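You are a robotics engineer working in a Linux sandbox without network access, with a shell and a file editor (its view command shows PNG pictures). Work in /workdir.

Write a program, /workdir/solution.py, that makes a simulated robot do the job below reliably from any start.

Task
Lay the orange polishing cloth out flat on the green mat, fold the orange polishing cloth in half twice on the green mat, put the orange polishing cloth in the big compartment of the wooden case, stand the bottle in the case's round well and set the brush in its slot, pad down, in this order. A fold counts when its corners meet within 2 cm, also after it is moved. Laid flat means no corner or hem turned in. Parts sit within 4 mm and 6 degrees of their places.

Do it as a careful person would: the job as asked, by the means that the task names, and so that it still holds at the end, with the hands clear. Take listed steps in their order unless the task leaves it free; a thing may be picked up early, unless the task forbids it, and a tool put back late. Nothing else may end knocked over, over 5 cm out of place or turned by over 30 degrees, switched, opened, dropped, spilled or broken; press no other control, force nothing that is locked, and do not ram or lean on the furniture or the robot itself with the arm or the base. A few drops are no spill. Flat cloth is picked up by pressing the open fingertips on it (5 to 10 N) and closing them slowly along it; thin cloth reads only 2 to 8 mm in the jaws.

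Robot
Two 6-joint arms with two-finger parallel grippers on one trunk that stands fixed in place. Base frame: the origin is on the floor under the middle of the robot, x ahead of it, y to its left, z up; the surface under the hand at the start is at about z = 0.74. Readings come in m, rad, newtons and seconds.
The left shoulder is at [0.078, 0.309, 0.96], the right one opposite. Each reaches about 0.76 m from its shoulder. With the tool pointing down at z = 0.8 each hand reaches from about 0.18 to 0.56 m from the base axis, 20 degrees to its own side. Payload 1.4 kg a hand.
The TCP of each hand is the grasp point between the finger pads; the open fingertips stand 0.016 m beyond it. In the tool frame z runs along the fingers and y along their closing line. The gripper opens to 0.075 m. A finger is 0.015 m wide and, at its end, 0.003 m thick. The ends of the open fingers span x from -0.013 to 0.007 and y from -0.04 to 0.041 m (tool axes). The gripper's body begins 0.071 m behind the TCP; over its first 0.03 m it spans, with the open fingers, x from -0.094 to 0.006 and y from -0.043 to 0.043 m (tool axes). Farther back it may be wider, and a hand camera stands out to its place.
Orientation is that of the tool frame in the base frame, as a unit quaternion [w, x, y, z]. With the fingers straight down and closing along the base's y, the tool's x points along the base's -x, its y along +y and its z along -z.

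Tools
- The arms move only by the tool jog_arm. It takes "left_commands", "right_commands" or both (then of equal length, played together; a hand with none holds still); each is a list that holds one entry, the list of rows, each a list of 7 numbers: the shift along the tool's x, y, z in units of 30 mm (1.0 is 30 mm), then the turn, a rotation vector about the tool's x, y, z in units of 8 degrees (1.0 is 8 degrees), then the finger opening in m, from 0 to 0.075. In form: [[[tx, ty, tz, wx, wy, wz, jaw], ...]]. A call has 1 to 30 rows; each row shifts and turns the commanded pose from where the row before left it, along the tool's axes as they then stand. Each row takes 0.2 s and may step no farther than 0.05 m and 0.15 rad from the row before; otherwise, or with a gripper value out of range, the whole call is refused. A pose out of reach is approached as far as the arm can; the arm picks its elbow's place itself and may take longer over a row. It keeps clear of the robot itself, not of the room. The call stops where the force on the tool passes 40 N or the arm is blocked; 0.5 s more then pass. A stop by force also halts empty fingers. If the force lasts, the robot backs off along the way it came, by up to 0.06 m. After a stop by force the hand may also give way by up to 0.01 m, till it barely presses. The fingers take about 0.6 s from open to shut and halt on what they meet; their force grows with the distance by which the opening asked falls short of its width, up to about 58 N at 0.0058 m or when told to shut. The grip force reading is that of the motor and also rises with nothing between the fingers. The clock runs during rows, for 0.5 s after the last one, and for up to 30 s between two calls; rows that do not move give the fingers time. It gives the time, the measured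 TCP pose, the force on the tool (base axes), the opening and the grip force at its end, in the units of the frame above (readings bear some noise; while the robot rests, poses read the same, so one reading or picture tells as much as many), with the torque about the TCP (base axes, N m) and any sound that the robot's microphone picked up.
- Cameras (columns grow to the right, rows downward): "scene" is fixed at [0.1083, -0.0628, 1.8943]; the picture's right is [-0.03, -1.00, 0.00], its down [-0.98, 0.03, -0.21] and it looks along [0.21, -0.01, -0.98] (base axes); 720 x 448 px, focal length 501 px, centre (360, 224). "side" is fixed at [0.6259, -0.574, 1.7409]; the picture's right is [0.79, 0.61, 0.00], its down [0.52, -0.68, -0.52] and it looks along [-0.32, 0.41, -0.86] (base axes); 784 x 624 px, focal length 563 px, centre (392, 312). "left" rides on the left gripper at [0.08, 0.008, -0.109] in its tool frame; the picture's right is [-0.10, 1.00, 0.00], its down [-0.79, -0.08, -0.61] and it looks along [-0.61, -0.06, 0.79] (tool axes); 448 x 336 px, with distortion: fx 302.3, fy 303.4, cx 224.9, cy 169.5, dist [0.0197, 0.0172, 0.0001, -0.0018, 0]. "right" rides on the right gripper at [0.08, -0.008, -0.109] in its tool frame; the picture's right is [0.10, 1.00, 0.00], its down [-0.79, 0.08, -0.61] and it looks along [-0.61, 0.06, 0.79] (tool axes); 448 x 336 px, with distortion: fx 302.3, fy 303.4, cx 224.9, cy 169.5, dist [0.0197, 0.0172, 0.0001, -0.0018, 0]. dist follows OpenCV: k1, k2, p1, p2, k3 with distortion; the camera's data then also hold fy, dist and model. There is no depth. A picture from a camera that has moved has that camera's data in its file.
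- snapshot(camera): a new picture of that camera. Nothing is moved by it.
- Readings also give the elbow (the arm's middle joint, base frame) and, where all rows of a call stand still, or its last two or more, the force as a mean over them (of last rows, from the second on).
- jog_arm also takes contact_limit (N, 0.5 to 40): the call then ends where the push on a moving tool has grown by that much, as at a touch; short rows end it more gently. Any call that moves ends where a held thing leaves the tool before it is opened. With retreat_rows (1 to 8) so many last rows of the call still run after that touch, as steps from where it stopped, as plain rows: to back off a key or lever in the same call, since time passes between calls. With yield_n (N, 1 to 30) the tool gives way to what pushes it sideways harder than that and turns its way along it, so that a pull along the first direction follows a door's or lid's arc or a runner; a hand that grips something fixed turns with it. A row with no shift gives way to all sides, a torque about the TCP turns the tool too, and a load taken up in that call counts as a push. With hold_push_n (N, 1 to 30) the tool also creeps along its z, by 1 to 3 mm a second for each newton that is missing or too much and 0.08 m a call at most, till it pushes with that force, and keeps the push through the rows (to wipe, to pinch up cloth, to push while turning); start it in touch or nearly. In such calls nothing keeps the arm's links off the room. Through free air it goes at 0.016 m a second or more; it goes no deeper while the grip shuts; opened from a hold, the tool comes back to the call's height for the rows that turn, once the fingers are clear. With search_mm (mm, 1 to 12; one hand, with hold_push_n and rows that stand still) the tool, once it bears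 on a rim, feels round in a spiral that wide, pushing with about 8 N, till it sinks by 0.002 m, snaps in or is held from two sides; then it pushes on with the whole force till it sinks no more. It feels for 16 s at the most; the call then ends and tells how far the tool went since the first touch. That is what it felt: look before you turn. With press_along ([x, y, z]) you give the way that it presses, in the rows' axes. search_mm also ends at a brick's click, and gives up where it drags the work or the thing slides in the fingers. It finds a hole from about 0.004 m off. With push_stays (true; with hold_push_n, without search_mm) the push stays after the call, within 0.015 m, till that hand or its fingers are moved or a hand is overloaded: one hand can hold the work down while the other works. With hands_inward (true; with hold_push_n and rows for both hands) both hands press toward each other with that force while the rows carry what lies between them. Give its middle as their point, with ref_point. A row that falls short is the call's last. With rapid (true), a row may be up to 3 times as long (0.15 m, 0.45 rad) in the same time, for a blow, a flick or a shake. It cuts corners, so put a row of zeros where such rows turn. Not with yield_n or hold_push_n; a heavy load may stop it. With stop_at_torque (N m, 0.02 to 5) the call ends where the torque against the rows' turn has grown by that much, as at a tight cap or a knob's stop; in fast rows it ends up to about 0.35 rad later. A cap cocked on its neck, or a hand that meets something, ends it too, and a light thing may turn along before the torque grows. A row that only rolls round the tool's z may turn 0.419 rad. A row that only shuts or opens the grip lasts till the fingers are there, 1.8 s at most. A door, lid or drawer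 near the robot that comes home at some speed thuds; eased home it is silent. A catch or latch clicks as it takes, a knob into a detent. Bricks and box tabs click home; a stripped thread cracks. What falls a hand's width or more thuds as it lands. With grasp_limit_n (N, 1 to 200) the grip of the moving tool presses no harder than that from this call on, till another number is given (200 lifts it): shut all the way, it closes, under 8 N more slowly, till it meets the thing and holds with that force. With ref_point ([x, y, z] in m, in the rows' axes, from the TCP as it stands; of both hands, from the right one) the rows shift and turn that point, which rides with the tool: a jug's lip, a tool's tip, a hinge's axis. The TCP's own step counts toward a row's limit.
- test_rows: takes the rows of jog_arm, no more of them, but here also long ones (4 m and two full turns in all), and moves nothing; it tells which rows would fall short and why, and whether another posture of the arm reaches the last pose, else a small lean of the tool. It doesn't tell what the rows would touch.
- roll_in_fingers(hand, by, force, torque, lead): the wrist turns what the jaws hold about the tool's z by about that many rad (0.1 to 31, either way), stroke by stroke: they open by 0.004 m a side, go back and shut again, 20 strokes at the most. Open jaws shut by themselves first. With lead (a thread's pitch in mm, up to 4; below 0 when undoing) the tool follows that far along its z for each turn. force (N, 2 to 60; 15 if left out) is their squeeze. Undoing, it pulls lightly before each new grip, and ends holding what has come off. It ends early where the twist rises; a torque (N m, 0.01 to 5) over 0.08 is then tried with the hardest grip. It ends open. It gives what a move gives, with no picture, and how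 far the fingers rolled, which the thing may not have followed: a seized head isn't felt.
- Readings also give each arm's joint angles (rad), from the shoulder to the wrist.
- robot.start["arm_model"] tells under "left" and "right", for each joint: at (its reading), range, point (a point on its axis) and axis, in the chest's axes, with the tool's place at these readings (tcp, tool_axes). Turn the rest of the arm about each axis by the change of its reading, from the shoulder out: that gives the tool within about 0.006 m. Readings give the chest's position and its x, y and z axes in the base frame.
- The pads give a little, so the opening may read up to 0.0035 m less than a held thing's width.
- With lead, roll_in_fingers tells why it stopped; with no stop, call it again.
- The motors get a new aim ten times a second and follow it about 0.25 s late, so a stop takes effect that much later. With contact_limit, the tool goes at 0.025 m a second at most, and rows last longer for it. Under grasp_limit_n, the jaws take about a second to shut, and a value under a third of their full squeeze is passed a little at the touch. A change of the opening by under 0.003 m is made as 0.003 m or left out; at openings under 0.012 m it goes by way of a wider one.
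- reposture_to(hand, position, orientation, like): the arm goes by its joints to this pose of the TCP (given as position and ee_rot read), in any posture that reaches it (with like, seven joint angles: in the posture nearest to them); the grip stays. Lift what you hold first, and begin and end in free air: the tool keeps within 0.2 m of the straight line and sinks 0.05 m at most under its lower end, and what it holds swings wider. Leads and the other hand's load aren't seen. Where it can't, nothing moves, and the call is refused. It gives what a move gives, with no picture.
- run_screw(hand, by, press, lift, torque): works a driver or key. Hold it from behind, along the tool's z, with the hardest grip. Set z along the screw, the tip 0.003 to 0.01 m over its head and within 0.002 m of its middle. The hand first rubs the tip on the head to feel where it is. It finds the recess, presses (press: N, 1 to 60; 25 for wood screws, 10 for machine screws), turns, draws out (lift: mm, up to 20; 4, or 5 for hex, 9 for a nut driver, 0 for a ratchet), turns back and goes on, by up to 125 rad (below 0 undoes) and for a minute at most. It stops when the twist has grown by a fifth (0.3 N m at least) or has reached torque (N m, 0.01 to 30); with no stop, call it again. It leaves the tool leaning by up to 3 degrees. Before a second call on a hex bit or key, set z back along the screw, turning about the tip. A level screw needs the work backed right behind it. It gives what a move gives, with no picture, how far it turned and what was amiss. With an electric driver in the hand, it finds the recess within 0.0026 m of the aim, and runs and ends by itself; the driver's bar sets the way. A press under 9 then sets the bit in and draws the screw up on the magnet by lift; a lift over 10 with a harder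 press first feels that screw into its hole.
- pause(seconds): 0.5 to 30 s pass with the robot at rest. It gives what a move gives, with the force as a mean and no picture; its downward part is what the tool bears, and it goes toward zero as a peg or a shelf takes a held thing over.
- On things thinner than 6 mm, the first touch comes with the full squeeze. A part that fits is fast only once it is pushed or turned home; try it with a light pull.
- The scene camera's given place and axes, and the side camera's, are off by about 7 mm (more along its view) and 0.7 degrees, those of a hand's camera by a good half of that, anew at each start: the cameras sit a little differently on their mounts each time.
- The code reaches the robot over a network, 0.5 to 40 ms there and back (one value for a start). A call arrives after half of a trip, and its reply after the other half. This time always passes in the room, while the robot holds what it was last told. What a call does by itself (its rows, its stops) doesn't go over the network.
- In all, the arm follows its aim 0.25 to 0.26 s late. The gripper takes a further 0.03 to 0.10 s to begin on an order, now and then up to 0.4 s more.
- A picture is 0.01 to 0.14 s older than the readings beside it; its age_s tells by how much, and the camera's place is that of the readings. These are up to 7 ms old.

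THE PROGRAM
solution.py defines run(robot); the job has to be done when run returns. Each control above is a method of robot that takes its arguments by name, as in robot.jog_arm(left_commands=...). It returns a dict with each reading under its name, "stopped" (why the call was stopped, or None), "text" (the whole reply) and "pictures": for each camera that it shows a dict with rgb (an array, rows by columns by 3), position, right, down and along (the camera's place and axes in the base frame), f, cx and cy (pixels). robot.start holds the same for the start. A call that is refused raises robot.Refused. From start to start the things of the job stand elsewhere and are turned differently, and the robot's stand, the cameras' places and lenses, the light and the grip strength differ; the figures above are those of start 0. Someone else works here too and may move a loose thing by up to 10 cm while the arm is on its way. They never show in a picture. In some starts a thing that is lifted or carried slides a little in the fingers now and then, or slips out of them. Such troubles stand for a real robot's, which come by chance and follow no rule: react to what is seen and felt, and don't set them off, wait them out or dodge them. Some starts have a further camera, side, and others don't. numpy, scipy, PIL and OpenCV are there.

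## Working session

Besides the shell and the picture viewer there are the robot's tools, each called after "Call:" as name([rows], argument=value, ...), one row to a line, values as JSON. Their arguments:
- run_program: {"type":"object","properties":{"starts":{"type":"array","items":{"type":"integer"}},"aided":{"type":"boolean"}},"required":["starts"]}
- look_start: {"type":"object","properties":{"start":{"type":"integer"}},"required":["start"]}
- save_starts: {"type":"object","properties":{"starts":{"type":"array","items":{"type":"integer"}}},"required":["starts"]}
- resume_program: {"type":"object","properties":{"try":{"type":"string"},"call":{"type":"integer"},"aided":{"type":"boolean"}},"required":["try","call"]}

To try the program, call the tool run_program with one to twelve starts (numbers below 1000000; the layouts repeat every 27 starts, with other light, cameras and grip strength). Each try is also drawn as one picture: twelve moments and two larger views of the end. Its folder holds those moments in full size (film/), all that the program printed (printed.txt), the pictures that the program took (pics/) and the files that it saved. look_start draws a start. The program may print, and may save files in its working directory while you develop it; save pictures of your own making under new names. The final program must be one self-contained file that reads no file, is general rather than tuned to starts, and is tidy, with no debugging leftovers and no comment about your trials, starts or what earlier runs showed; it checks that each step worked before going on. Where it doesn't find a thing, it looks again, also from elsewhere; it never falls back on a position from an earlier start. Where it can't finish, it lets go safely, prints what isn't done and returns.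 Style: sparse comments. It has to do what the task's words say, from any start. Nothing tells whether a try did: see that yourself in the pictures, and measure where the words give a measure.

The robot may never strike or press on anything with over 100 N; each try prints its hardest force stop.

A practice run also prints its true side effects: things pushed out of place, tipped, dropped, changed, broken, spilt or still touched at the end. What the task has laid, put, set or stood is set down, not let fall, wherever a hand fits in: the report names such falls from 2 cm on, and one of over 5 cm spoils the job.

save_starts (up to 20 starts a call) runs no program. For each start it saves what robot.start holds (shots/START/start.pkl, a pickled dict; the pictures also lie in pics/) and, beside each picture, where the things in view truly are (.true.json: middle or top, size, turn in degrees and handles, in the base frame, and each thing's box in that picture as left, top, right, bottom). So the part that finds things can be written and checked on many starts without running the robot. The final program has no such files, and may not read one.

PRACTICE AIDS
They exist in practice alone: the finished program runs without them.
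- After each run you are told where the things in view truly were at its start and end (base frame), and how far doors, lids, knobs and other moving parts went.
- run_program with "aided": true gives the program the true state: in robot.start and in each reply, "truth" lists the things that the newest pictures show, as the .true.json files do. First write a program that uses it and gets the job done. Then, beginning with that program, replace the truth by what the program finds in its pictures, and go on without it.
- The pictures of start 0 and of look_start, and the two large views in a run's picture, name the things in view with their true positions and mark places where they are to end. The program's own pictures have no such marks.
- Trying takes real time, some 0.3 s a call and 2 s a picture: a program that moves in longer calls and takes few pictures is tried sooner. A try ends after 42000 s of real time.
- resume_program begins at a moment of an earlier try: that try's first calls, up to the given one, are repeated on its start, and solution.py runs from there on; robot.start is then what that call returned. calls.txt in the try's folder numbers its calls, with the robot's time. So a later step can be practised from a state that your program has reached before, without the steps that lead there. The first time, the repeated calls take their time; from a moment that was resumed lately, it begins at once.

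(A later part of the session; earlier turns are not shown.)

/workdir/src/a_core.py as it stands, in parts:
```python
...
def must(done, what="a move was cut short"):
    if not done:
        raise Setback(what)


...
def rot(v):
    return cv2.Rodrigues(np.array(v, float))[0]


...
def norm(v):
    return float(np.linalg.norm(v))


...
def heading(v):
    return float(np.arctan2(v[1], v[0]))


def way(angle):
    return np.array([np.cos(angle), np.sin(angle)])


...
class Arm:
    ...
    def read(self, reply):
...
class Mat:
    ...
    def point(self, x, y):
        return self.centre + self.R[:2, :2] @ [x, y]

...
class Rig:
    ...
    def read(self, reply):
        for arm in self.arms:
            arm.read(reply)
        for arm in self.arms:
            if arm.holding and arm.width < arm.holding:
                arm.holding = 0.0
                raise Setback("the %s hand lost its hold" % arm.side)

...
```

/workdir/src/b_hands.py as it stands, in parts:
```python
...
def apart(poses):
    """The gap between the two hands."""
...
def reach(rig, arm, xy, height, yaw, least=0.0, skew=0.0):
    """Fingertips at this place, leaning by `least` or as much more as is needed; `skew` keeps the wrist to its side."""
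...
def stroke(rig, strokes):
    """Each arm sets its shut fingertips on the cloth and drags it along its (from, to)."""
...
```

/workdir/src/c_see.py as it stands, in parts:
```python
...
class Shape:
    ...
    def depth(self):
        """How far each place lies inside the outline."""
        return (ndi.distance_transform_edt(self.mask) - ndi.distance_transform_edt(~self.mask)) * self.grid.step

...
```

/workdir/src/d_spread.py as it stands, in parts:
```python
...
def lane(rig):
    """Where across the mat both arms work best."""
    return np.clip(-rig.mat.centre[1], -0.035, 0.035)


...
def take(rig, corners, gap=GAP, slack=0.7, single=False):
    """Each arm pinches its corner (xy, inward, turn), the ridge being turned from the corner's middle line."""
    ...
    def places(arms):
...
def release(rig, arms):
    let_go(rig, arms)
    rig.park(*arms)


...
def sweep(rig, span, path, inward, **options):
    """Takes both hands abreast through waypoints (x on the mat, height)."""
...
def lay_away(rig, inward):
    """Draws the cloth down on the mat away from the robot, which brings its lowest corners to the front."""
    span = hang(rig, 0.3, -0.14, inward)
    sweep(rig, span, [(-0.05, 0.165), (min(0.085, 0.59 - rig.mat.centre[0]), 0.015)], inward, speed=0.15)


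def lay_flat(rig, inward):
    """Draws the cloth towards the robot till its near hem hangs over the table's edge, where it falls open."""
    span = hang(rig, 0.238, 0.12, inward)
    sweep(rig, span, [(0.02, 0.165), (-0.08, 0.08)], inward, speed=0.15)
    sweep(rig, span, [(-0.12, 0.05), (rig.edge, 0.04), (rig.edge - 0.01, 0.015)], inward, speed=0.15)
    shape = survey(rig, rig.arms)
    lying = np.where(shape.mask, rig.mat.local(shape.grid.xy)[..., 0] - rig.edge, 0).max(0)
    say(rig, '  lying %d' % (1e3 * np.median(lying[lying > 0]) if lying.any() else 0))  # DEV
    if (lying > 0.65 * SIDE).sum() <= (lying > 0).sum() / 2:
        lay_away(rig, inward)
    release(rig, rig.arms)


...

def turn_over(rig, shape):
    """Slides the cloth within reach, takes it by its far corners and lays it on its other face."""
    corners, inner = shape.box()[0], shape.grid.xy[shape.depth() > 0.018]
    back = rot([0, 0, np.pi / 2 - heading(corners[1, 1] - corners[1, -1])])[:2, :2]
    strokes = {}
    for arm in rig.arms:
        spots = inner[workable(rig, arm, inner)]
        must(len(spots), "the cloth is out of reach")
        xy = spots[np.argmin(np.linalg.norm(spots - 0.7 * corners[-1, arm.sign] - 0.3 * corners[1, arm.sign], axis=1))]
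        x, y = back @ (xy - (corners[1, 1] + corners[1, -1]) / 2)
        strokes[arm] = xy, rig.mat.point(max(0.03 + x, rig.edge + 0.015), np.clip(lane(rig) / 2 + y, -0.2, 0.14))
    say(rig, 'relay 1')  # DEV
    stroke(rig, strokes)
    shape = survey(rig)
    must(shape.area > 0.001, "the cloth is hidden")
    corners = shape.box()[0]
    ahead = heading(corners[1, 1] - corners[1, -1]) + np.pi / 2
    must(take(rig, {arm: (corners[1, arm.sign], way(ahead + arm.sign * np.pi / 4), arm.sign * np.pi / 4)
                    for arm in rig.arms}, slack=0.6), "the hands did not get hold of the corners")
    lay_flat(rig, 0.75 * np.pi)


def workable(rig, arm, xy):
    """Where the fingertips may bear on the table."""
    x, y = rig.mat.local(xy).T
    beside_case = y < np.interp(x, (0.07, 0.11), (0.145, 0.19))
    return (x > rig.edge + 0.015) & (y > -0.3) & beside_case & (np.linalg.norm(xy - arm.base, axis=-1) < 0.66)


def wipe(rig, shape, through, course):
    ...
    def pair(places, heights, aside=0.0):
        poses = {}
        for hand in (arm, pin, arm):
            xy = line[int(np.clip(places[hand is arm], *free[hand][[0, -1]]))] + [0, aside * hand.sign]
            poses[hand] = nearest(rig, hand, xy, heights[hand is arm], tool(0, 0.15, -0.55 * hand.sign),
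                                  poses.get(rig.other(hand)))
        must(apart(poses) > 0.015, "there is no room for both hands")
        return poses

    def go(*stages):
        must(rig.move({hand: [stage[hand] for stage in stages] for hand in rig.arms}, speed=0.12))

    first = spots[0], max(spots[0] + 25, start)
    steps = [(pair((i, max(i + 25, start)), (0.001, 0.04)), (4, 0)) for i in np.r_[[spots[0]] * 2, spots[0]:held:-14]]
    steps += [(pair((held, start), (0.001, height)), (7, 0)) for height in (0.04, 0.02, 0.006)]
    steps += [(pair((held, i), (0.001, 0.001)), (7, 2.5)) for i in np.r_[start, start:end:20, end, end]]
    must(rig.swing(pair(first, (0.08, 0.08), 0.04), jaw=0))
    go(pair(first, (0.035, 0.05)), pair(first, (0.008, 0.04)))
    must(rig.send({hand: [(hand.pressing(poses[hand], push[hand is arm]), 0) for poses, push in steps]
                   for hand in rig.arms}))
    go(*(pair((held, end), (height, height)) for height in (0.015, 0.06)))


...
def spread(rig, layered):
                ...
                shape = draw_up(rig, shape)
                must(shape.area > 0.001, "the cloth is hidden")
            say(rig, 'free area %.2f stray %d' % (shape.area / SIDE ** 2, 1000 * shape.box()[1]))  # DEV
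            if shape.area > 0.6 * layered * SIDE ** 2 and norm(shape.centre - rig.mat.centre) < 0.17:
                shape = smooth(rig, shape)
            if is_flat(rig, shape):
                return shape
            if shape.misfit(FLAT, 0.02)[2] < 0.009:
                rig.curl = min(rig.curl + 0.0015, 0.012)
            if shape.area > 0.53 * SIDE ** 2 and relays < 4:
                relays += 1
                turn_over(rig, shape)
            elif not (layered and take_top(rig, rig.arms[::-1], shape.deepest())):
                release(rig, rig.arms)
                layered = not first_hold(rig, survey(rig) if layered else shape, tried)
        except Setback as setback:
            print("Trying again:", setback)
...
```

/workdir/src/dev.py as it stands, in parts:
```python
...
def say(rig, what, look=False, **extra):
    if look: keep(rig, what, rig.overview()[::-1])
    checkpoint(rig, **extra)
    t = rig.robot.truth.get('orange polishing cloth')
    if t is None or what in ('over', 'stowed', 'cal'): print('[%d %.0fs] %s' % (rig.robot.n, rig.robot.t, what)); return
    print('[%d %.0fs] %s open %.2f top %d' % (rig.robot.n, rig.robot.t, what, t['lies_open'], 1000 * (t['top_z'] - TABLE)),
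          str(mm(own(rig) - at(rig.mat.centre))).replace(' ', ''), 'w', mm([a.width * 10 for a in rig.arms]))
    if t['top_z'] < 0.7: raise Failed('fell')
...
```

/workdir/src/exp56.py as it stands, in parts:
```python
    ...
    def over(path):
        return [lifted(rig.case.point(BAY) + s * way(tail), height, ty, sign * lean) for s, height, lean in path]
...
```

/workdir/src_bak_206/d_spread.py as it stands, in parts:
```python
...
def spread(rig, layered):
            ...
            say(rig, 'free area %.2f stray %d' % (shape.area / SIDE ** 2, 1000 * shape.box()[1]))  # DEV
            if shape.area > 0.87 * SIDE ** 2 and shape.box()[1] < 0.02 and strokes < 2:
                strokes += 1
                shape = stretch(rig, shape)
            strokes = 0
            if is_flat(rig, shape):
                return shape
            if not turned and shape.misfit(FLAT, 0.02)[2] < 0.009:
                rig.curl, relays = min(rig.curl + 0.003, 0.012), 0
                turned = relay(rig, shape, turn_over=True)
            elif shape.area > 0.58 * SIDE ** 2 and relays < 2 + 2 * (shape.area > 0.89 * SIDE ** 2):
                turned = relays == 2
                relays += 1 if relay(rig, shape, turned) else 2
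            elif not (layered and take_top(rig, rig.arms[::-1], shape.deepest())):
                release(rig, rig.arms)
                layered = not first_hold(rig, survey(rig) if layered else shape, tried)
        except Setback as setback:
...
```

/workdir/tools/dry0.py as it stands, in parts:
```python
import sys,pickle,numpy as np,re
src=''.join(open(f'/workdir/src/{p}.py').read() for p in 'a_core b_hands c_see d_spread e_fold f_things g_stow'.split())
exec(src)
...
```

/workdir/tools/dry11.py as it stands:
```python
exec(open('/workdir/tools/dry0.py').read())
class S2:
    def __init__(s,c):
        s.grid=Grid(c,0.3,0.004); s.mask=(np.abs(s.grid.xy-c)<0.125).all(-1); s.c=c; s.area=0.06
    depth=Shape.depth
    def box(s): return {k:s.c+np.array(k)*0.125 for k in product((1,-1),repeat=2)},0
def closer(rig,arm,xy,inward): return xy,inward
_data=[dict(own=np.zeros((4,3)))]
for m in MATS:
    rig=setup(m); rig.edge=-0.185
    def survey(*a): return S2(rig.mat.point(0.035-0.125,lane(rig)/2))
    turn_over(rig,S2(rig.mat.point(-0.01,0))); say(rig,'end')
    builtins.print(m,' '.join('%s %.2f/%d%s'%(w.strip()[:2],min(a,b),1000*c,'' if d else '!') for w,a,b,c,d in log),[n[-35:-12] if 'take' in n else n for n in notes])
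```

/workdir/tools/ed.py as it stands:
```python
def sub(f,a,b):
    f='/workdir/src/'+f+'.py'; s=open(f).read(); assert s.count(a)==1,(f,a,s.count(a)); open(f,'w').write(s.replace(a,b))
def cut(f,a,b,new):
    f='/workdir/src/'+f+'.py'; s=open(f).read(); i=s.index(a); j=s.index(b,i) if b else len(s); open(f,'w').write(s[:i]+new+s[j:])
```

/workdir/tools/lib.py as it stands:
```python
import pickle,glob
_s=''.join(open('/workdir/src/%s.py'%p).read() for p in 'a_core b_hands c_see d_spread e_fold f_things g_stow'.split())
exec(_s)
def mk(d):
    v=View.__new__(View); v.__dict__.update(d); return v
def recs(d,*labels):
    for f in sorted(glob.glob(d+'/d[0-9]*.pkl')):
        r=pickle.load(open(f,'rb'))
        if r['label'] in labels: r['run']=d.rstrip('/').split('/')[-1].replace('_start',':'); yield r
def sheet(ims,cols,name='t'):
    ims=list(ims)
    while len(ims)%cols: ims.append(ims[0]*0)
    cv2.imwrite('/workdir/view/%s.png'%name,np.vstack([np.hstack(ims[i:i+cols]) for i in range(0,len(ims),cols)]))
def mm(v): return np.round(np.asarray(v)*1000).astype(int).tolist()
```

Call:
run_program(starts=[54,56,57,59,60,62,63,64,75,80], aided=true)

```text
start 54: the program ran to its end; ended at 505 s after 286 calls; force stops 0; side effects: care cloth is still touched; picture: runs/209_start54/film.png
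truly, at the start (base frame, m): orange polishing cloth middle [0.447, -0.444, 0.756], its own corners [[0.411, -0.342, 0.741], [0.452, -0.416, 0.741], [0.53, -0.51, 0.741], [0.487, -0.414, 0.741]], 26% lying open; green mat top [0.475, -0.155, 0.74], turned -90.0 degrees; big compartment of the wooden case top [0.435, 0.198, 0.75], turned -90.0 degrees; cleaner bottle middle [0.5, 0.435, 0.789], turned -43.0 degrees; record brush middle [0.399, 0.332, 0.76], turned -81.0 degrees; cleaning job tray middle [0.435, 0.21, 0.747], turned -90.0 degrees; wooden case middle [0.435, 0.168, 0.758], turned -90.0 degrees
truly, at the end (base frame, m): orange polishing cloth middle [0.437, -0.132, 0.744], its own corners [[0.514, 0.02, 0.741], [0.381, -0.083, 0.741], [0.369, -0.286, 0.741], [0.515, -0.18, 0.741]], 77% lying open; green mat top [0.475, -0.155, 0.74], turned -90.0 degrees; big compartment of the wooden case top [0.435, 0.198, 0.75], turned -90.0 degrees; cleaner bottle middle [0.5, 0.435, 0.789], turned -43.0 degrees; record brush middle [0.399, 0.332, 0.76], turned -81.0 degrees; wooden case middle [0.435, 0.168, 0.758], turned -90.0 degrees; cleaning job tray middle [0.435, 0.21, 0.747], turned -90.0 degrees
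truly, parts that move: channel one fader slides from 0 (shut) to 70 (open) mm: 0 at the start, 0 to 0 on the way, 0 at the end; channel two fader slides from 0 (shut) to 70 (open) mm: 8 at the start, 8 to 8 on the way, 8 at the end; channel three fader slides from 0 (shut) to 70 (open) mm: 4 at the start, 4 to 4 on the way, 4 at the end; channel four fader slides from 0 (shut) to 70 (open) mm: 0 at the start, 0 to 0 on the way, 0 at the end; rack amplifier power switch turns from -13 (shut) to 13 (open) degrees: -13 at the start, -13 to -13 on the way, -13 at the end

start 56: the program ran to its end; ended at 278 s after 171 calls; force stops 0; side effects: none; picture: runs/209_start56/film.png
truly, at the start (base frame, m): orange polishing cloth middle [0.508, -0.236, 0.757], its own corners [[0.471, -0.146, 0.741], [0.516, -0.216, 0.741], [0.597, -0.288, 0.741], [0.5, -0.174, 0.776]], 23% lying open; green mat top [0.525, -0.005, 0.74], turned -90.0 degrees; big compartment of the wooden case top [0.485, 0.348, 0.75], turned -90.0 degrees; cleaner bottle middle [0.54, 0.547, 0.789], turned 124.0 degrees; record brush middle [0.449, 0.482, 0.76], turned -81.0 degrees; cleaning job tray middle [0.485, 0.36, 0.747], turned -90.0 degrees; wooden case middle [0.485, 0.318, 0.758], turned -90.0 degrees
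truly, at the end (base frame, m): orange polishing cloth middle [0.523, -0.001, 0.741], its own corners [[0.401, -0.128, 0.742], [0.651, -0.121, 0.751], [0.646, 0.129, 0.743], [0.391, 0.125, 0.741]], 100% lying open; green mat top [0.525, -0.005, 0.74], turned -90.0 degrees; big compartment of the wooden case top [0.485, 0.348, 0.75], turned -90.0 degrees; cleaner bottle middle [0.54, 0.547, 0.789], turned 124.0 degrees; record brush middle [0.449, 0.482, 0.76], turned -81.0 degrees; cleaning job tray middle [0.485, 0.36, 0.747], turned -90.0 degrees; wooden case middle [0.485, 0.318, 0.758], turned -90.0 degrees; channel one fader middle [0.485, -0.647, 0.789], slid to 0.0 (shut 0.0, open 0.07); channel two fader middle [0.481, -0.678, 0.789], slid to 0.008 (shut 0.0, open 0.07); channel three fader middle [0.466, -0.704, 0.789], slid to 0.004 (shut 0.0, open 0.07); channel four fader middle [0.451, -0.731, 0.789], slid to 0.0 (shut 0.0, open 0.07); channel five fader middle [0.447, -0.762, 0.789], slid to 0.008 (shut 0.0, open 0.07); channel six fader middle [0.432, -0.788, 0.789], slid to 0.004 (shut 0.0, open 0.07)
truly, parts that move: channel one fader slides from 0 (shut) to 70 (open) mm: 0 at the start, 0 to 0 on the way, 0 at the end; channel two fader slides from 0 (shut) to 70 (open) mm: 8 at the start, 8 to 8 on the way, 8 at the end; channel three fader slides from 0 (shut) to 70 (open) mm: 4 at the start, 4 to 4 on the way, 4 at the end; channel four fader slides from 0 (shut) to 70 (open) mm: 0 at the start, 0 to 0 on the way, 0 at the end; channel five fader slides from 0 (shut) to 70 (open) mm: 8 at the start, 8 to 8 on the way, 8 at the end; channel six fader slides from 0 (shut) to 70 (open) mm: 4 at the start, 4 to 4 on the way, 4 at the end

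start 57: the program ran to its end; ended at 501 s after 270 calls; force stops 0; side effects: care cloth is still touched; picture: runs/209_start57/film.png
truly, at the start (base frame, m): orange polishing cloth middle [0.541, -0.464, 0.759], its own corners [[0.508, -0.372, 0.741], [0.549, -0.44, 0.741], [0.622, -0.532, 0.741], [0.56, -0.426, 0.76]], 24% lying open; green mat top [0.525, -0.155, 0.74], turned -90.0 degrees; big compartment of the wooden case top [0.485, 0.198, 0.75], turned -90.0 degrees; cleaner bottle middle [0.576, 0.42, 0.789], turned 148.0 degrees; record brush middle [0.449, 0.332, 0.76], turned -81.0 degrees; cleaning job tray middle [0.485, 0.21, 0.747], turned -90.0 degrees; wooden case middle [0.485, 0.168, 0.758], turned -90.0 degrees
truly, at the end (base frame, m): orange polishing cloth middle [0.481, -0.137, 0.745], its own corners [[0.379, -0.004, 0.743], [0.535, -0.06, 0.742], [0.541, -0.253, 0.749], [0.362, -0.238, 0.741]], 80% lying open; green mat top [0.525, -0.155, 0.74], turned -90.0 degrees; big compartment of the wooden case top [0.485, 0.198, 0.75], turned -90.0 degrees; cleaner bottle middle [0.576, 0.42, 0.789], turned 148.0 degrees; record brush middle [0.449, 0.332, 0.76], turned -81.0 degrees; wooden case middle [0.485, 0.168, 0.758], turned -90.0 degrees; cleaning job tray middle [0.485, 0.21, 0.747], turned -90.0 degrees
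truly, parts that move: channel one fader slides from 0 (shut) to 70 (open) mm: 0 at the start, 0 to 0 on the way, 0 at the end; channel three fader slides from 0 (shut) to 70 (open) mm: 4 at the start, 4 to 4 on the way, 4 at the end; channel four fader slides from 0 (shut) to 70 (open) mm: 0 at the start, 0 to 0 on the way, 0 at the end; channel five fader slides from 0 (shut) to 70 (open) mm: 8 at the start, 8 to 8 on the way, 8 at the end; channel six fader slides from 0 (shut) to 70 (open) mm: 4 at the start, 4 to 4 on the way, 4 at the end; effect fader slides from 0 (shut) to 70 (open) mm: 0 at the start, 0 to 0 on the way, 0 at the end

start 59: the program ran to its end; ended at 402 s after 222 calls; force stops 0; side effects: none; picture: runs/209_start59/film.png
truly, at the start (base frame, m): orange polishing cloth middle [0.467, -0.252, 0.757], its own corners [[0.46, -0.148, 0.741], [0.478, -0.227, 0.741], [0.526, -0.345, 0.741], [0.504, -0.221, 0.75]], 23% lying open; green mat top [0.475, 0.045, 0.74], turned -90.0 degrees; big compartment of the wooden case top [0.435, 0.398, 0.75], turned -90.0 degrees; cleaner bottle middle [0.495, 0.646, 0.789], turned -20.0 degrees; record brush middle [0.399, 0.532, 0.76], turned -81.0 degrees; cleaning job tray middle [0.435, 0.41, 0.747], turned -90.0 degrees; wooden case middle [0.435, 0.368, 0.758], turned -90.0 degrees
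truly, at the end (base frame, m): orange polishing cloth middle [0.469, 0.006, 0.741], its own corners [[0.346, -0.121, 0.741], [0.597, -0.119, 0.748], [0.596, 0.134, 0.741], [0.34, 0.134, 0.745]], 100% lying open; green mat top [0.475, 0.045, 0.74], turned -90.0 degrees; big compartment of the wooden case top [0.435, 0.398, 0.75], turned -90.0 degrees; cleaner bottle middle [0.495, 0.646, 0.789], turned -20.0 degrees; record brush middle [0.399, 0.532, 0.76], turned -81.0 degrees; cleaning job tray middle [0.435, 0.41, 0.747], turned -90.0 degrees; wooden case middle [0.435, 0.368, 0.758], turned -90.0 degrees; channel one fader middle [0.435, -0.597, 0.789], slid to 0.0 (shut 0.0, open 0.07); channel two fader middle [0.431, -0.628, 0.789], slid to 0.008 (shut 0.0, open 0.07); channel three fader middle [0.416, -0.654, 0.789], slid to 0.004 (shut 0.0, open 0.07); channel four fader middle [0.401, -0.681, 0.789], slid to 0.0 (shut 0.0, open 0.07); channel five fader middle [0.397, -0.712, 0.789], slid to 0.008 (shut 0.0, open 0.07); channel six fader middle [0.382, -0.738, 0.789], slid to 0.004 (shut 0.0, open 0.07); effect fader middle [0.367, -0.764, 0.789], slid to 0.0 (shut 0.0, open 0.07); group fader middle [0.355, -0.796, 0.789], slid to 0.0 (shut 0.0, open 0.07); mixer effect mute button middle [0.385, -0.79, 0.787], slid to -0.0 (shut 0.0, open 0.002)
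truly, parts that move: channel one fader slides from 0 (shut) to 70 (open) mm: 0 at the start, 0 to 0 on the way, 0 at the end; channel two fader slides from 0 (shut) to 70 (open) mm: 8 at the start, 8 to 8 on the way, 8 at the end; channel three fader slides from 0 (shut) to 70 (open) mm: 4 at the start, 4 to 4 on the way, 4 at the end; channel four fader slides from 0 (shut) to 70 (open) mm: 0 at the start, 0 to 0 on the way, 0 at the end; channel six fader slides from 0 (shut) to 70 (open) mm: 4 at the start, 4 to 4 on the way, 4 at the end; effect fader slides from 0 (shut) to 70 (open) mm: 0 at the start, 0 to 0 on the way, 0 at the end; group fader slides from 0 (shut) to 70 (open) mm: 0 at the start, 0 to 0 on the way, 0 at the end; channel five fader slides from 0 (shut) to 70 (open) mm: 8 at the start, 8 to 8 on the way, 8 at the end

start 60: the program ran to its end; ended at 332 s after 191 calls; force stops 0; side effects: none; picture: runs/209_start60/film.png
truly, at the start (base frame, m): orange polishing cloth middle [0.467, -0.399, 0.757], its own corners [[0.415, -0.306, 0.741], [0.476, -0.368, 0.741], [0.572, -0.44, 0.741], [0.403, -0.442, 0.741]], 30% lying open; green mat top [0.475, -0.105, 0.74], turned -90.0 degrees; big compartment of the wooden case top [0.435, 0.248, 0.75], turned -90.0 degrees; cleaner bottle middle [0.499, 0.487, 0.789], turned 25.0 degrees; record brush middle [0.399, 0.382, 0.76], turned -81.0 degrees; cleaning job tray middle [0.435, 0.26, 0.747], turned -90.0 degrees; wooden case middle [0.435, 0.218, 0.758], turned -90.0 degrees
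truly, at the end (base frame, m): orange polishing cloth middle [0.466, -0.07, 0.741], its own corners [[0.345, 0.058, 0.745], [0.598, 0.054, 0.741], [0.589, -0.199, 0.741], [0.334, -0.193, 0.741]], 100% lying open; green mat top [0.475, -0.105, 0.74], turned -90.0 degrees; big compartment of the wooden case top [0.435, 0.248, 0.75], turned -90.0 degrees; cleaner bottle middle [0.499, 0.487, 0.789], turned 25.0 degrees; record brush middle [0.399, 0.382, 0.76], turned -81.0 degrees; cleaning job tray middle [0.435, 0.26, 0.747], turned -90.0 degrees; wooden case middle [0.435, 0.218, 0.758], turned -90.0 degrees; channel one fader middle [0.434, -0.747, 0.789], slid to 0.0 (shut 0.0, open 0.07); channel two fader middle [0.431, -0.778, 0.789], slid to 0.008 (shut 0.0, open 0.07)
truly, parts that move: channel one fader slides from 0 (shut) to 70 (open) mm: 0 at the start, 0 to 0 on the way, 0 at the end; channel two fader slides from 0 (shut) to 70 (open) mm: 8 at the start, 8 to 8 on the way, 8 at the end

start 62: the program ran to its end; ended at 501 s after 307 calls; force stops 0; side effects: care cloth is still touched; picture: runs/209_start62/film.png
truly, at the start (base frame, m): orange polishing cloth middle [0.462, -0.385, 0.754], its own corners [[0.44, -0.281, 0.741], [0.469, -0.356, 0.741], [0.56, -0.476, 0.741], [0.374, -0.395, 0.741]], 35% lying open; green mat top [0.425, -0.055, 0.74], turned -90.0 degrees; big compartment of the wooden case top [0.385, 0.298, 0.75], turned -90.0 degrees; cleaner bottle middle [0.453, 0.543, 0.789], turned -13.0 degrees; record brush middle [0.349, 0.432, 0.76], turned -81.0 degrees; cleaning job tray middle [0.385, 0.31, 0.747], turned -90.0 degrees; wooden case middle [0.385, 0.268, 0.758], turned -90.0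 degrees
truly, at the end (base frame, m): orange polishing cloth middle [0.428, -0.071, 0.742], its own corners [[0.544, 0.066, 0.741], [0.446, -0.125, 0.741], [0.323, -0.215, 0.746], [0.296, 0.039, 0.741]], 88% lying open; green mat top [0.425, -0.055, 0.74], turned -90.0 degrees; big compartment of the wooden case top [0.385, 0.298, 0.75], turned -90.0 degrees; cleaner bottle middle [0.453, 0.543, 0.789], turned -13.0 degrees; record brush middle [0.349, 0.432, 0.76], turned -81.0 degrees; wooden case middle [0.385, 0.268, 0.758], turned -90.0 degrees; cleaning job tray middle [0.385, 0.31, 0.747], turned -90.0 degrees
truly, parts that move: channel one fader slides from 0 (shut) to 70 (open) mm: 0 at the start, 0 to 0 on the way, 0 at the end; channel two fader slides from 0 (shut) to 70 (open) mm: 8 at the start, 8 to 8 on the way, 8 at the end; channel three fader slides from 0 (shut) to 70 (open) mm: 4 at the start, 4 to 4 on the way, 4 at the end; channel four fader slides from 0 (shut) to 70 (open) mm: 0 at the start, 0 to 0 on the way, 0 at the end; channel five fader slides from 0 (shut) to 70 (open) mm: 8 at the start, 8 to 8 on the way, 8 at the end; channel six fader slides from 0 (shut) to 70 (open) mm: 4 at the start, 4 to 4 on the way, 4 at the end; effect fader slides from 0 (shut) to 70 (open) mm: 0 at the start, 0 to 0 on the way, 0 at the end

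start 63: the program ran to its end; ended at 501 s after 269 calls; force stops 0; side effects: care cloth is still touched; picture: runs/209_start63/film.png
truly, at the start (base frame, m): orange polishing cloth middle [0.479, -0.374, 0.756], its own corners [[0.497, -0.263, 0.741], [0.505, -0.345, 0.741], [0.541, -0.465, 0.741], [0.406, -0.353, 0.741]], 30% lying open; green mat top [0.525, -0.105, 0.74], turned -90.0 degrees; big compartment of the wooden case top [0.485, 0.248, 0.75], turned -90.0 degrees; cleaner bottle middle [0.486, 0.496, 0.789], turned -94.0 degrees; record brush middle [0.449, 0.382, 0.76], turned -81.0 degrees; cleaning job tray middle [0.485, 0.26, 0.747], turned -90.0 degrees; wooden case middle [0.485, 0.218, 0.758], turned -90.0 degrees
truly, at the end (base frame, m): orange polishing cloth middle [0.557, -0.029, 0.75], its own corners [[0.644, -0.163, 0.741], [0.479, -0.087, 0.741], [0.489, 0.006, 0.759], [0.585, 0.016, 0.744]], 53% lying open; green mat top [0.525, -0.105, 0.74], turned -90.0 degrees; big compartment of the wooden case top [0.485, 0.248, 0.75], turned -90.0 degrees; cleaner bottle middle [0.486, 0.496, 0.789], turned -94.0 degrees; record brush middle [0.449, 0.382, 0.76], turned -81.0 degrees; wooden case middle [0.485, 0.218, 0.758], turned -90.0 degrees; cleaning job tray middle [0.485, 0.26, 0.747], turned -90.0 degrees
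truly, parts that move: channel one fader slides from 0 (shut) to 70 (open) mm: 0 at the start, 0 to 0 on the way, 0 at the end

start 64: the program ran to its end; ended at 221 s after 128 calls; force stops 0; side effects: none; picture: runs/209_start64/film.png
truly, at the start (base frame, m): orange polishing cloth middle [0.471, -0.449, 0.757], its own corners [[0.434, -0.355, 0.741], [0.466, -0.429, 0.741], [0.555, -0.503, 0.741], [0.5, -0.4, 0.745]], 27% lying open; green mat top [0.475, -0.105, 0.74], turned -90.0 degrees; big compartment of the wooden case top [0.435, 0.248, 0.75], turned -90.0 degrees; cleaner bottle middle [0.495, 0.382, 0.794], turned -75.0 degrees; record brush middle [0.399, 0.382, 0.76], turned -81.0 degrees; cleaning job tray middle [0.435, 0.26, 0.747], turned -90.0 degrees; wooden case middle [0.435, 0.218, 0.758], turned -90.0 degrees
truly, at the end (base frame, m): orange polishing cloth middle [0.467, -0.068, 0.741], its own corners [[0.591, -0.198, 0.741], [0.339, -0.192, 0.741], [0.339, 0.062, 0.747], [0.593, 0.055, 0.741]], 98% lying open; green mat top [0.475, -0.105, 0.74], turned -90.0 degrees; big compartment of the wooden case top [0.435, 0.248, 0.75], turned -90.0 degrees; cleaner bottle middle [0.495, 0.382, 0.794], turned -75.0 degrees; record brush middle [0.399, 0.382, 0.76], turned -81.0 degrees; cleaning job tray middle [0.435, 0.26, 0.747], turned -90.0 degrees; wooden case middle [0.435, 0.218, 0.758], turned -90.0 degrees; channel one fader middle [0.434, -0.747, 0.789], slid to 0.0 (shut 0.0, open 0.07); channel two fader middle [0.431, -0.778, 0.789], slid to 0.008 (shut 0.0, open 0.07)
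truly, parts that move: channel one fader slides from 0 (shut) to 70 (open) mm: 0 at the start, 0 to 0 on the way, 0 at the end; channel two fader slides from 0 (shut) to 70 (open) mm: 8 at the start, 8 to 8 on the way, 8 at the end; channel three fader slides from 0 (shut) to 70 (open) mm: 4 at the start, 4 to 4 on the way, 4 at the end; channel four fader slides from 0 (shut) to 70 (open) mm: 0 at the start, 0 to 0 on the way, 0 at the end

start 75: the program ran to its end; ended at 510 s after 283 calls; force stops 0; side effects: care cloth is still touched; picture: runs/209_start75/film.png
truly, at the start (base frame, m): orange polishing cloth middle [0.498, -0.327, 0.757], its own corners [[0.483, -0.223, 0.741], [0.485, -0.309, 0.741], [0.556, -0.415, 0.741], [0.536, -0.292, 0.741]], 26% lying open; green mat top [0.575, -0.055, 0.74], turned -90.0 degrees; big compartment of the wooden case top [0.535, 0.298, 0.75], turned -90.0 degrees; cleaner bottle middle [0.585, 0.518, 0.789], turned -89.0 degrees; record brush middle [0.499, 0.432, 0.76], turned -81.0 degrees; cleaning job tray middle [0.535, 0.31, 0.747], turned -90.0 degrees
truly, at the end (base frame, m): orange polishing cloth middle [0.556, -0.053, 0.744], its own corners [[0.602, 0.076, 0.74], [0.475, 0.004, 0.741], [0.497, -0.216, 0.744], [0.607, -0.083, 0.748]], 68% lying open; green mat top [0.575, -0.055, 0.74], turned -90.0 degrees; big compartment of the wooden case top [0.535, 0.298, 0.75], turned -90.0 degrees; cleaner bottle middle [0.585, 0.518, 0.789], turned -89.0 degrees; record brush middle [0.499, 0.432, 0.76], turned -81.0 degrees; wooden case middle [0.535, 0.268, 0.758], turned -90.0 degrees; cleaning job tray middle [0.535, 0.31, 0.747], turned -90.0 degrees
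truly, parts that move: channel one fader slides from 0 (shut) to 70 (open) mm: 0 at the start, 0 to 0 on the way, 0 at the end; channel two fader slides from 0 (shut) to 70 (open) mm: 8 at the start, 8 to 8 on the way, 8 at the end; channel three fader slides from 0 (shut) to 70 (open) mm: 4 at the start, 4 to 4 on the way, 4 at the end; channel four fader slides from 0 (shut) to 70 (open) mm: 0 at the start, 0 to 0 on the way, 0 at the end; channel five fader slides from 0 (shut) to 70 (open) mm: 8 at the start, 8 to 8 on the way, 8 at the end; channel six fader slides from 0 (shut) to 70 (open) mm: 4 at the start, 4 to 4 on the way, 4 at the end; effect fader slides from 0 (shut) to 70 (open) mm: 0 at the start, 0 to 0 on the way, 0 at the end; group fader slides from 0 (shut) to 70 (open) mm: 0 at the start, 0 to 0 on the way, 0 at the end

start 80: the program ran to its end; ended at 504 s after 284 calls; force stops 0; side effects: none; picture: runs/209_start80/film.png
truly, at the start (base frame, m): orange polishing cloth middle [0.49, -0.536, 0.752], its own corners [[0.504, -0.432, 0.741], [0.511, -0.514, 0.741], [0.526, -0.588, 0.694], [0.519, -0.53, 0.752]], 20% lying open; green mat top [0.525, -0.155, 0.74], turned -90.0 degrees; big compartment of the wooden case top [0.485, 0.198, 0.75], turned -90.0 degrees; cleaner bottle middle [0.545, 0.332, 0.794], turned -75.0 degrees; record brush middle [0.449, 0.332, 0.76], turned -81.0 degrees; cleaning job tray middle [0.485, 0.21, 0.747], turned -90.0 degrees; wooden case middle [0.485, 0.168, 0.758], turned -90.0 degrees
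truly, at the end (base frame, m): orange polishing cloth middle [0.445, -0.141, 0.741], its own corners [[0.323, -0.263, 0.733], [0.569, -0.264, 0.758], [0.568, -0.019, 0.741], [0.319, -0.015, 0.737]], 97% lying open; green mat top [0.525, -0.155, 0.74], turned -90.0 degrees; big compartment of the wooden case top [0.485, 0.198, 0.75], turned -90.0 degrees; cleaner bottle middle [0.545, 0.332, 0.794], turned -75.0 degrees; record brush middle [0.449, 0.332, 0.76], turned -81.0 degrees; wooden case middle [0.485, 0.168, 0.758], turned -90.0 degrees; cleaning job tray middle [0.485, 0.21, 0.747], turned -90.0 degrees
truly, parts that move: channel one fader slides from 0 (shut) to 70 (open) mm: 0 at the start, 0 to 0 on the way, 0 at the end; channel two fader slides from 0 (shut) to 70 (open) mm: 8 at the start, 8 to 8 on the way, 8 at the end; channel three fader slides from 0 (shut) to 70 (open) mm: 4 at the start, 4 to 4 on the way, 4 at the end; channel four fader slides from 0 (shut) to 70 (open) mm: 0 at the start, 0 to 0 on the way, 0 at the end; channel five fader slides from 0 (shut) to 70 (open) mm: 8 at the start, 8 to 8 on the way, 8 at the end
```

```bash
cd /workdir; python3 tools/rounds.py '209_*' | sed 's/EXC <run_path>.Failed: dev limit.*/LIMIT/'
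```

```text
209_start54 
     a.24@53
     R:c2~77/w25 t25@68 L:c0~1/w22 h27 a.52@89
     x W3:52 W132:61 W297:64 W117:65 W-53c:76 FLIP L:c0~3/w22 R:c3~64/w19 h22 ly126 h26 a.66@163
     W0:77 FLIP L:c0~1/w22 R:c3~53/w25 h23 ly122 h23 a.68@210
     W354:77 W354:77 W180:78 FLIP L:c0~1/w22 R:c3~42/w25 h23 ly100 h23 a.74@274
     W351:79 LIMIT
209_start56 
     a.23@53
     R:c0~10/w32 t21@69 L:c2~2/w19 h21 a.37@90
     W24:58 W330:65 W87:80 W291:80 FLIP L:c3~4/w19 R:c0~30/w22 h23 ly174 a1.01@164
     m3 m4 FLAT@171,278s
209_start57 
     a.23@53
     R:c2~79/w31 t22@68 L:c0~1/w23 h20 a.34@88
     W210:34 x W354:34 W90:38 x W243:38 W119:40 W27:50 W-124c:73 W12:77 W204:81 W201:82 W21:84 m27 m34 m24 FLIP L:c1~34/w20 R:c2~1/w23 h21 ly152 h21 a.74@224
     W177:85 W42:81 W248:86 W201:89 FLIP L:c1~31/w20 R:c2~2/w23 LIMIT
209_start59 
     a.23@53
     R:c0~7/w23 t21@69 L:c2~29/w32 h17 a.32@88
     W189:36 W342:39 W255:35 W156:56 W291:66 W36:79 W6:88 W24:87 m19 m15 m5 m10 FLIP L:c3~0/w20 R:c0~1/w23 h23 ly184 a1.01@215
     m3 m3 FLAT@222,402s
209_start60 
     a.30@53
     R:c3~0/w16 t23@69 L:c1~6/w20 h23 a.36@89
     W348:59 W288:68 W324:78 W288:85 W90:84 m26 m21 m27 FLIP L:c0~1/w76 R:c3~1/w18 h23 ly198 a1.01@184
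     m4 m3 FLAT@191,332s
209_start62 
     a.34@53
     R:c2~0/w22 t32@68 L:c0~0/w22 h29 a.51@87
     x W0:62 x W0:63 FLIP {the hands did not get hold of the corners} a.66@127
     x W357:66 FLIP {the hands did not get hold of the corners} a.66@152
     W-128c:60 W336:63 W141:66 FLIP L:c0~1/w22 R:c2~56/w18 h23 ly103 h29 a.44@217
     x W357:71 W126:72 x W354:77 x W351:78 FLIP L:c0~2/w18 R:c2~119/w16 h24 ly92 h26 a.55@296
     W117:58 LIMIT
209_start63 
     a.29@53
     R:c0~1/w30 t24@69 L:c2~19/w21 h22 a.40@89
     W141:53 W4c:72 W204:81 W336:81 W-18c:74 W216:88 W351:75 W225:87 W195:85 FLIP notoolL[91,22] {the hands did not get hold of the corners} a.83@178
     W24:75 W198:88 W9:76 W239:89 W14:82 W192:87 W195:87 FLIP L:c3~56/w27 R:c0~0/w21 h16 ly147 h17 LIMIT
209_start64 
     a.26@53
     R:c0~7/w20 t27@69 L:c2~0/w22 h27 a.40@89
     W0:82 W18:87 W18:92 m14 m9 m4 FLAT@128,221s
209_start75 
     a.24@53
     R:c2~66/w22 t26@68 L:c0~0/w22 h26 a.62@89
     W132:69 W348:79 W345:77 W147:75 FLIP L:c0~3/w22 R:c3~81/w18 h22 ly94 h23 a.40@166
     W354:77 W0:84 W3:81 W330:79 FLIP L:c0~2/w22 R:c3~7/w25 h15 ly117 h16 a.45@238
     W351:72 W348:73 W114:77 W186:75 FLIP LIMIT
209_start80 
     a.17@53
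     R:c0~6/w31 t20@69 notoolL[44,27] t19@76 L:c2~71/w20 h20 a.39@101
     W3:80 W33:87 W18:88 W213:89 FLIP L:c3~39/w23 R:c0~1/w23 h17 ly124 h17 a.65@174
     W357:78 W189:76 W81:89 m44 m37 m36 FLIP L:c3~0/w20 R:c0~0/w17 h21 ly183 a1.00@254
     W294:90 m21 m10 m12 FLIP LIMIT
```

```bash
cd /workdir && S=0.46 G=1 python3 tools/fp.py survey 8 230 209_start75:120:176 209_start62:176:217 209_start80:134:174 209_start57:190:224 209_start63:114:178 209_start80:253:280
```

```text
(no output)
```

View /workdir/view/t.png

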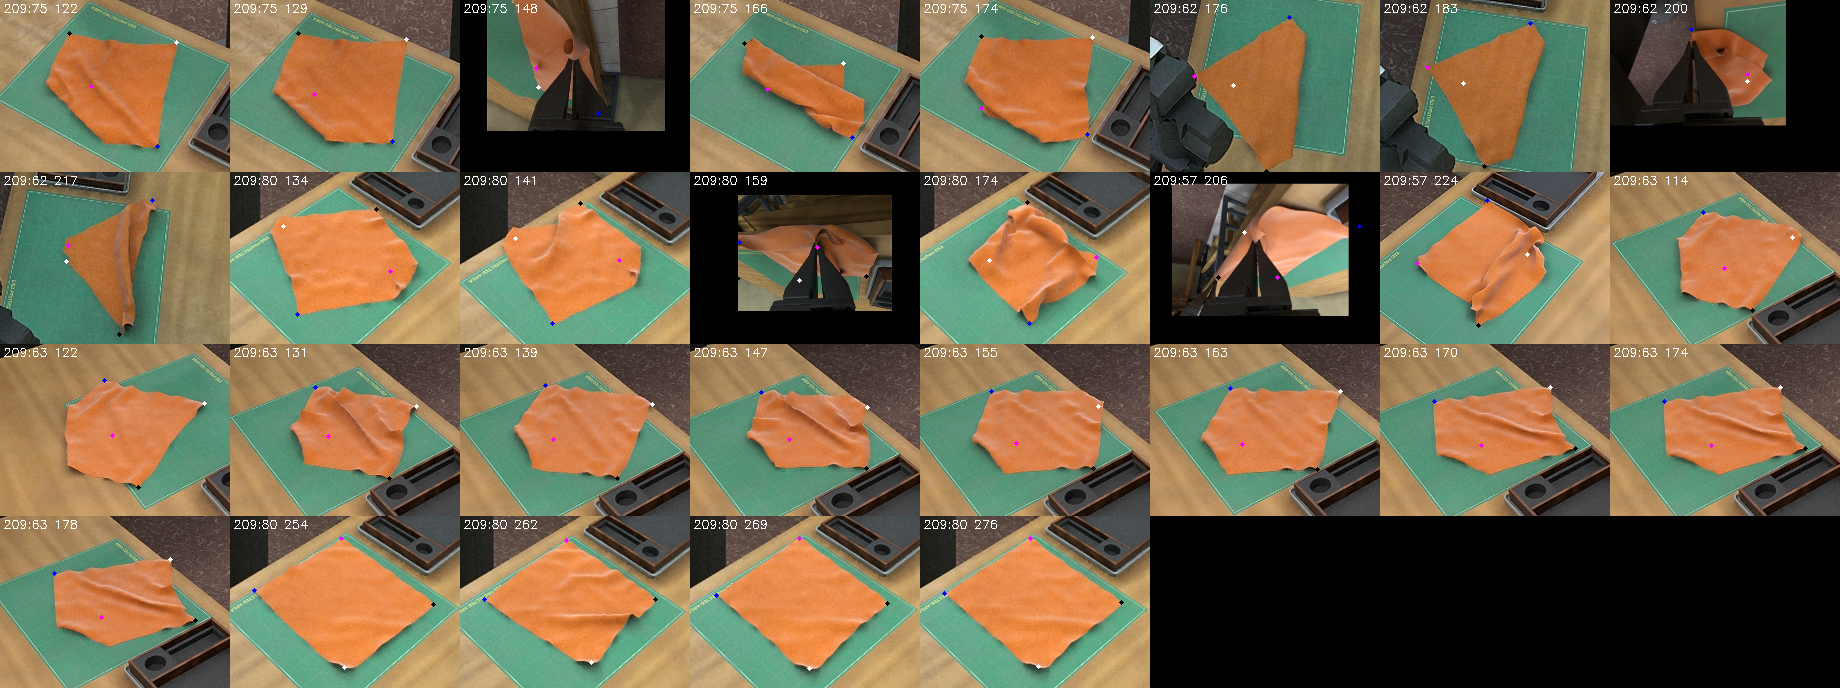

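```bash
cd /workdir && grep -h "wipe setback" runs/20[89]_*/log.txt | sort | uniq -c; cat > /tmp/e.py <<'EOF'
exec(open('tools/ed.py').read())
sub('d_spread','''(lying > 0).sum() / 2:
        lay_away(rig, inward)
''','''(lying > 0).sum() / 2:
        sweep(rig, span, [(-0.1, 0.14), (0.11, 0.24), (0.05, 0.165), (-0.09, 0.015)], inward)
''')
cut('d_spread','def turn_over(rig, shape):','def workable(','''def slide_near(rig, shape):
    """Brings the cloth's far corners within reach."""
    corners, inner = shape.box()[0], shape.grid.xy[shape.depth() > 0.018]
    back = rot([0, 0, np.pi / 2 - heading(corners[1, 1] - corners[1, -1])])[:2, :2]
    strokes = {}
    for arm in rig.arms:
        spots = inner[workable(rig, arm, inner)]
        must(len(spots), "the cloth is out of reach")
        xy = spots[np.argmin(np.linalg.norm(spots - 0.4 * corners[-1, arm.sign] - 0.6 * corners[1, arm.sign], axis=1))]
        x, y = back @ (xy - (corners[1, 1] + corners[1, -1]) / 2)
        strokes[arm] = xy, rig.mat.point(max(0.03 + x, rig.edge + 0.015), np.clip(lane(rig) / 2 + y, -0.2, 0.14))
    stroke(rig, strokes)
    shape = survey(rig)
    must(shape.area > 0.001, "the cloth is hidden")
    return shape


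def relay(rig, shape, again):
    """Takes a half spread cloth by the hem that shows best and lays it anew. Large flaps fall open as it hangs;
    small ones that are tucked under come on top when it is turned over."""
    frame = cv2.boxPoints(cv2.minAreaRect(shape.ring.astype(np.float32)))
    lacks = {key: np.linalg.norm(frame - xy, axis=1).min() for key, xy in shape.box()[0].items()}
    end = -1 if max(lacks[1, 1], lacks[1, -1]) > max(0.04, lacks[-1, 1], lacks[-1, -1]) else 1
    say(rig, 'relay %d' % (end > 0))  # DEV
    corners = (slide_near(rig, shape) if end > 0 else shape).box()[0]
    ahead = heading(corners[end, 1] - corners[end, -1]) + end * np.pi / 2
    turns = {arm: end * arm.sign * np.pi / 4 for arm in rig.arms}
    must(take(rig, {arm: (corners[end, arm.sign], way(ahead + turn), turn) for arm, turn in turns.items()}, slack=0.6),
         "the hands did not get hold of the corners")
    if again and end < 0:
        lay_away(rig, np.pi / 4)
        release(rig, rig.arms)
    else:
        lay_flat(rig, np.pi / 2 + end * np.pi / 4)


''')
sub('d_spread','''                turn_over(rig, shape)
''','''                relay(rig, shape, relays % 2 == 0)
''')
sub('d_spread','rig.curl + 0.0015','rig.curl + 0.003')
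sub('d_spread','(7, 2.5)) for i in','(7, 1.5)) for i in')
sub('d_spread','''        must(apart(poses) > 0.015, "there is no room for both hands")
        return poses
''','''        if apart(poses) > 0.015:
            return poses
        must(places[1] - places[0] < 80, "there is no room for both hands")
        return pair((places[0], places[1] + 15), heights, aside)
''')
EOF
python3 /tmp/e.py; sed -i 's/turn_over(rig,S2(rig.mat.point(-0.01,0)))/relay(rig,S2(rig.mat.point(-0.01,0)),False)/; s/s.c=c; s.area=0.06/s.c=c; s.area=0.06; s.ring=s.grid.xy[s.mask]/; s/for m in MATS:/for m in MATS[:2]:/' tools/dry11.py; python3 tools/dry11.py; python3 tools/f4.py '205_*' | cut -c1-220 | head -60
```

```text
      6    wipe setback a move was cut short
      3    wipe setback the cloth is out of reach
(0.475, -0.155) ha 0.11/43 ly 0.20/56 en 0.27/77! ['510 body -0.8 tilt 0.30', ' 573 body 0.8 tilt 0.30']
(0.525, -0.155) ha 0.07/44 ly 0.20/62 en 0.31/80 ['560 body -1.1 tilt 0.45', ' 618 body 0.8 tilt 0.30']
205_start54 STOP152 (left hand): the force on the tool passed its limi 
  flat@466,774s sk6,-6 off(4,-14)(4,0) g64 [-16,-23,23,19] [7,6,17,14] w2429 SQ 28/36 [[25,2,21],[6,-2,-2],[-3,-2,-1]] MAT 30/37 m13 [136,133] w16:43 !pack the left hand did not  w19:47 BAY 47/50 m11 AGAIN(the cloth does
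205_start55 
  flat@128,196s sk6,-4 !fold_once the cloth was out of r off(-15,2)(-15,-1) !fold_twice the cloth was out of r g64 [-42,-30,35,33] [-4,1,3,0] w2630 SQ 17/19 [[0,-8,1],[4,-17,-7],[2,-16,-6]] MAT 18/20 m18 [133,130] AGAIN(
  flat@334,532s sk0,-3 off(2,3)(-7,13) !fold_twice the cloth was out of r g64 [-19,-21,30,26] [10,9,-2,-1] w7585 !fold_twice the pinch missed the m g64 [-11,-21,27,23] [16,12,4,4] w2529 SQ 32/32 [[1,1,5],[27,-17,2],[6,-6
205_start56
205_start57 
  flat@129,198s sk6,-5 off(3,5)(-14,6) g64 [-12,-15,31,20] [4,3,2,5] w8627 SQ 28/28 [[-1,1,1],[26,-6,-2],[3,7,-2]] MAT 28/28 m13 [135,129] w16:27 !pack the left hand did not  w16:30 !pack the left hand did not  w11:38 !p
  flat@365,601s sk6,-2 !fold_once the cloth was out of r off(0,0)(1,1) g64 [-32,-32,30,5] [-11,-11,12,29] w2059 SQ 55/55 [[1,-2,5],[5,21,0],[-25,46,0]] MAT 53/53 m15 [143,149] w31:57 BAY 59/59 m17 AGAIN(the cloth does no
205_start59 
  flat@286,457s sk11,-5 off(-9,13)(-8,1) g64 [-13,-13,50,25] [18,19,3,6] w2424 SQ 59/59 [[7,-14,-2],[47,-35,-9],[26,-31,-9]] MAT 58/58 m16 [137,156] w36:54 BAY 45/46 m19 AGAIN(the cloth does not l)
205_start60 
  flat@282,439s sk1,-11,-6 off(-5,-4)(-2,-3) g64 [-9,-16,37,31] [9,8,-6,-4] w7032 SQ 54/54 [[15,-9,-2],[46,-28,-2],[36,-20,-1]] MAT 53/53 m15 [137,154] w16:52 !pack the left hand did not  w16:52 !pack the left hand did n
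205_start62 
  flat@128,189s sk4,-4 off(-9,10)(-16,4) g64 [-16,-26,33,26] [10,12,6,7] w2232 SQ 33/33 [[0,-6,5],[30,-14,0],[9,3,0]] MAT 32/32 m14 [130,139] w32:25 BAY 7/11 m5 
  flat@300,466s sk1,-8 off(-4,2)(-7,1) g64 [-19,-31,33,23] [8,5,5,12] w2428 SQ 33/33 [[12,-11,3],[29,-14,1],[3,7,-1]] MAT 33/33 m16 [131,140] AGAIN(the corners do not m) 
  flat@455,722s sk3,-6 off(0,-6)(0,0) g64 [-17,-27,19,17] [0,-2,18,18] w2106 !fold_twice the pinch missed the m g64 [-20,-21,20,14] [11,9,10,13] w2500 !fold_twice the pinch missed the m g64 [-19,-20,21,17] [10,9,5,8] w26
205_start63 
  flat@129,203s sk5,-5 off(-8,5)(-5,3) !fold_twice the cloth was out of r g64 [-21,-31,29,24] [13,-2,6,8] w2421 !fold_twice the pinch missed the m g64 [-16,-21,25,24] [2,1,0,0] w2421 !fold_twice the pinch missed the m g6
  flat@307,523s sk2,-1 off(-8,-6)(1,-3) !fold_twice the cloth was out of r g64 [-14,-31,33,32] [10,5,-10,-7] w2127 SQ 59/59 [[27,-21,6],[44,-39,0],[39,-36,0]] MAT 59/59 m18 [156,143] AGAIN(the corners do not m) EXC the b
205_start64
205_start66 STOP94 (right hand): the force on the tool passed its lim 
  flat@179,288s sk4,-1 off(2,6)(-1,1) g64 [-13,-19,35,19] [11,8,-10,-4] w1930 SQ 41/41 [[3,4,0],[32,-25,-3],[10,-17,-3]] MAT 42/42 m14 [138,145] w30:38 BAY 21/21 m6 
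  flat@353,550s sk4,-1 off(-4,-3)(-2,-3) g64 [-19,-22,17,18] [9,9,-3,-1] w2304 !fold_twice the pinch missed the m g64 [-20,-25,18,16] [5,2,11,13] w4133 SQ 18/19 [[14,-8,3],[5,-3,0],[0,4,0]] MAT 18/18 m14 [134,137] w19:30
205_start75
205_start80 STOP200 (left hand): the force on the tool passed its limi EXC the bottle would not go into its place []
```

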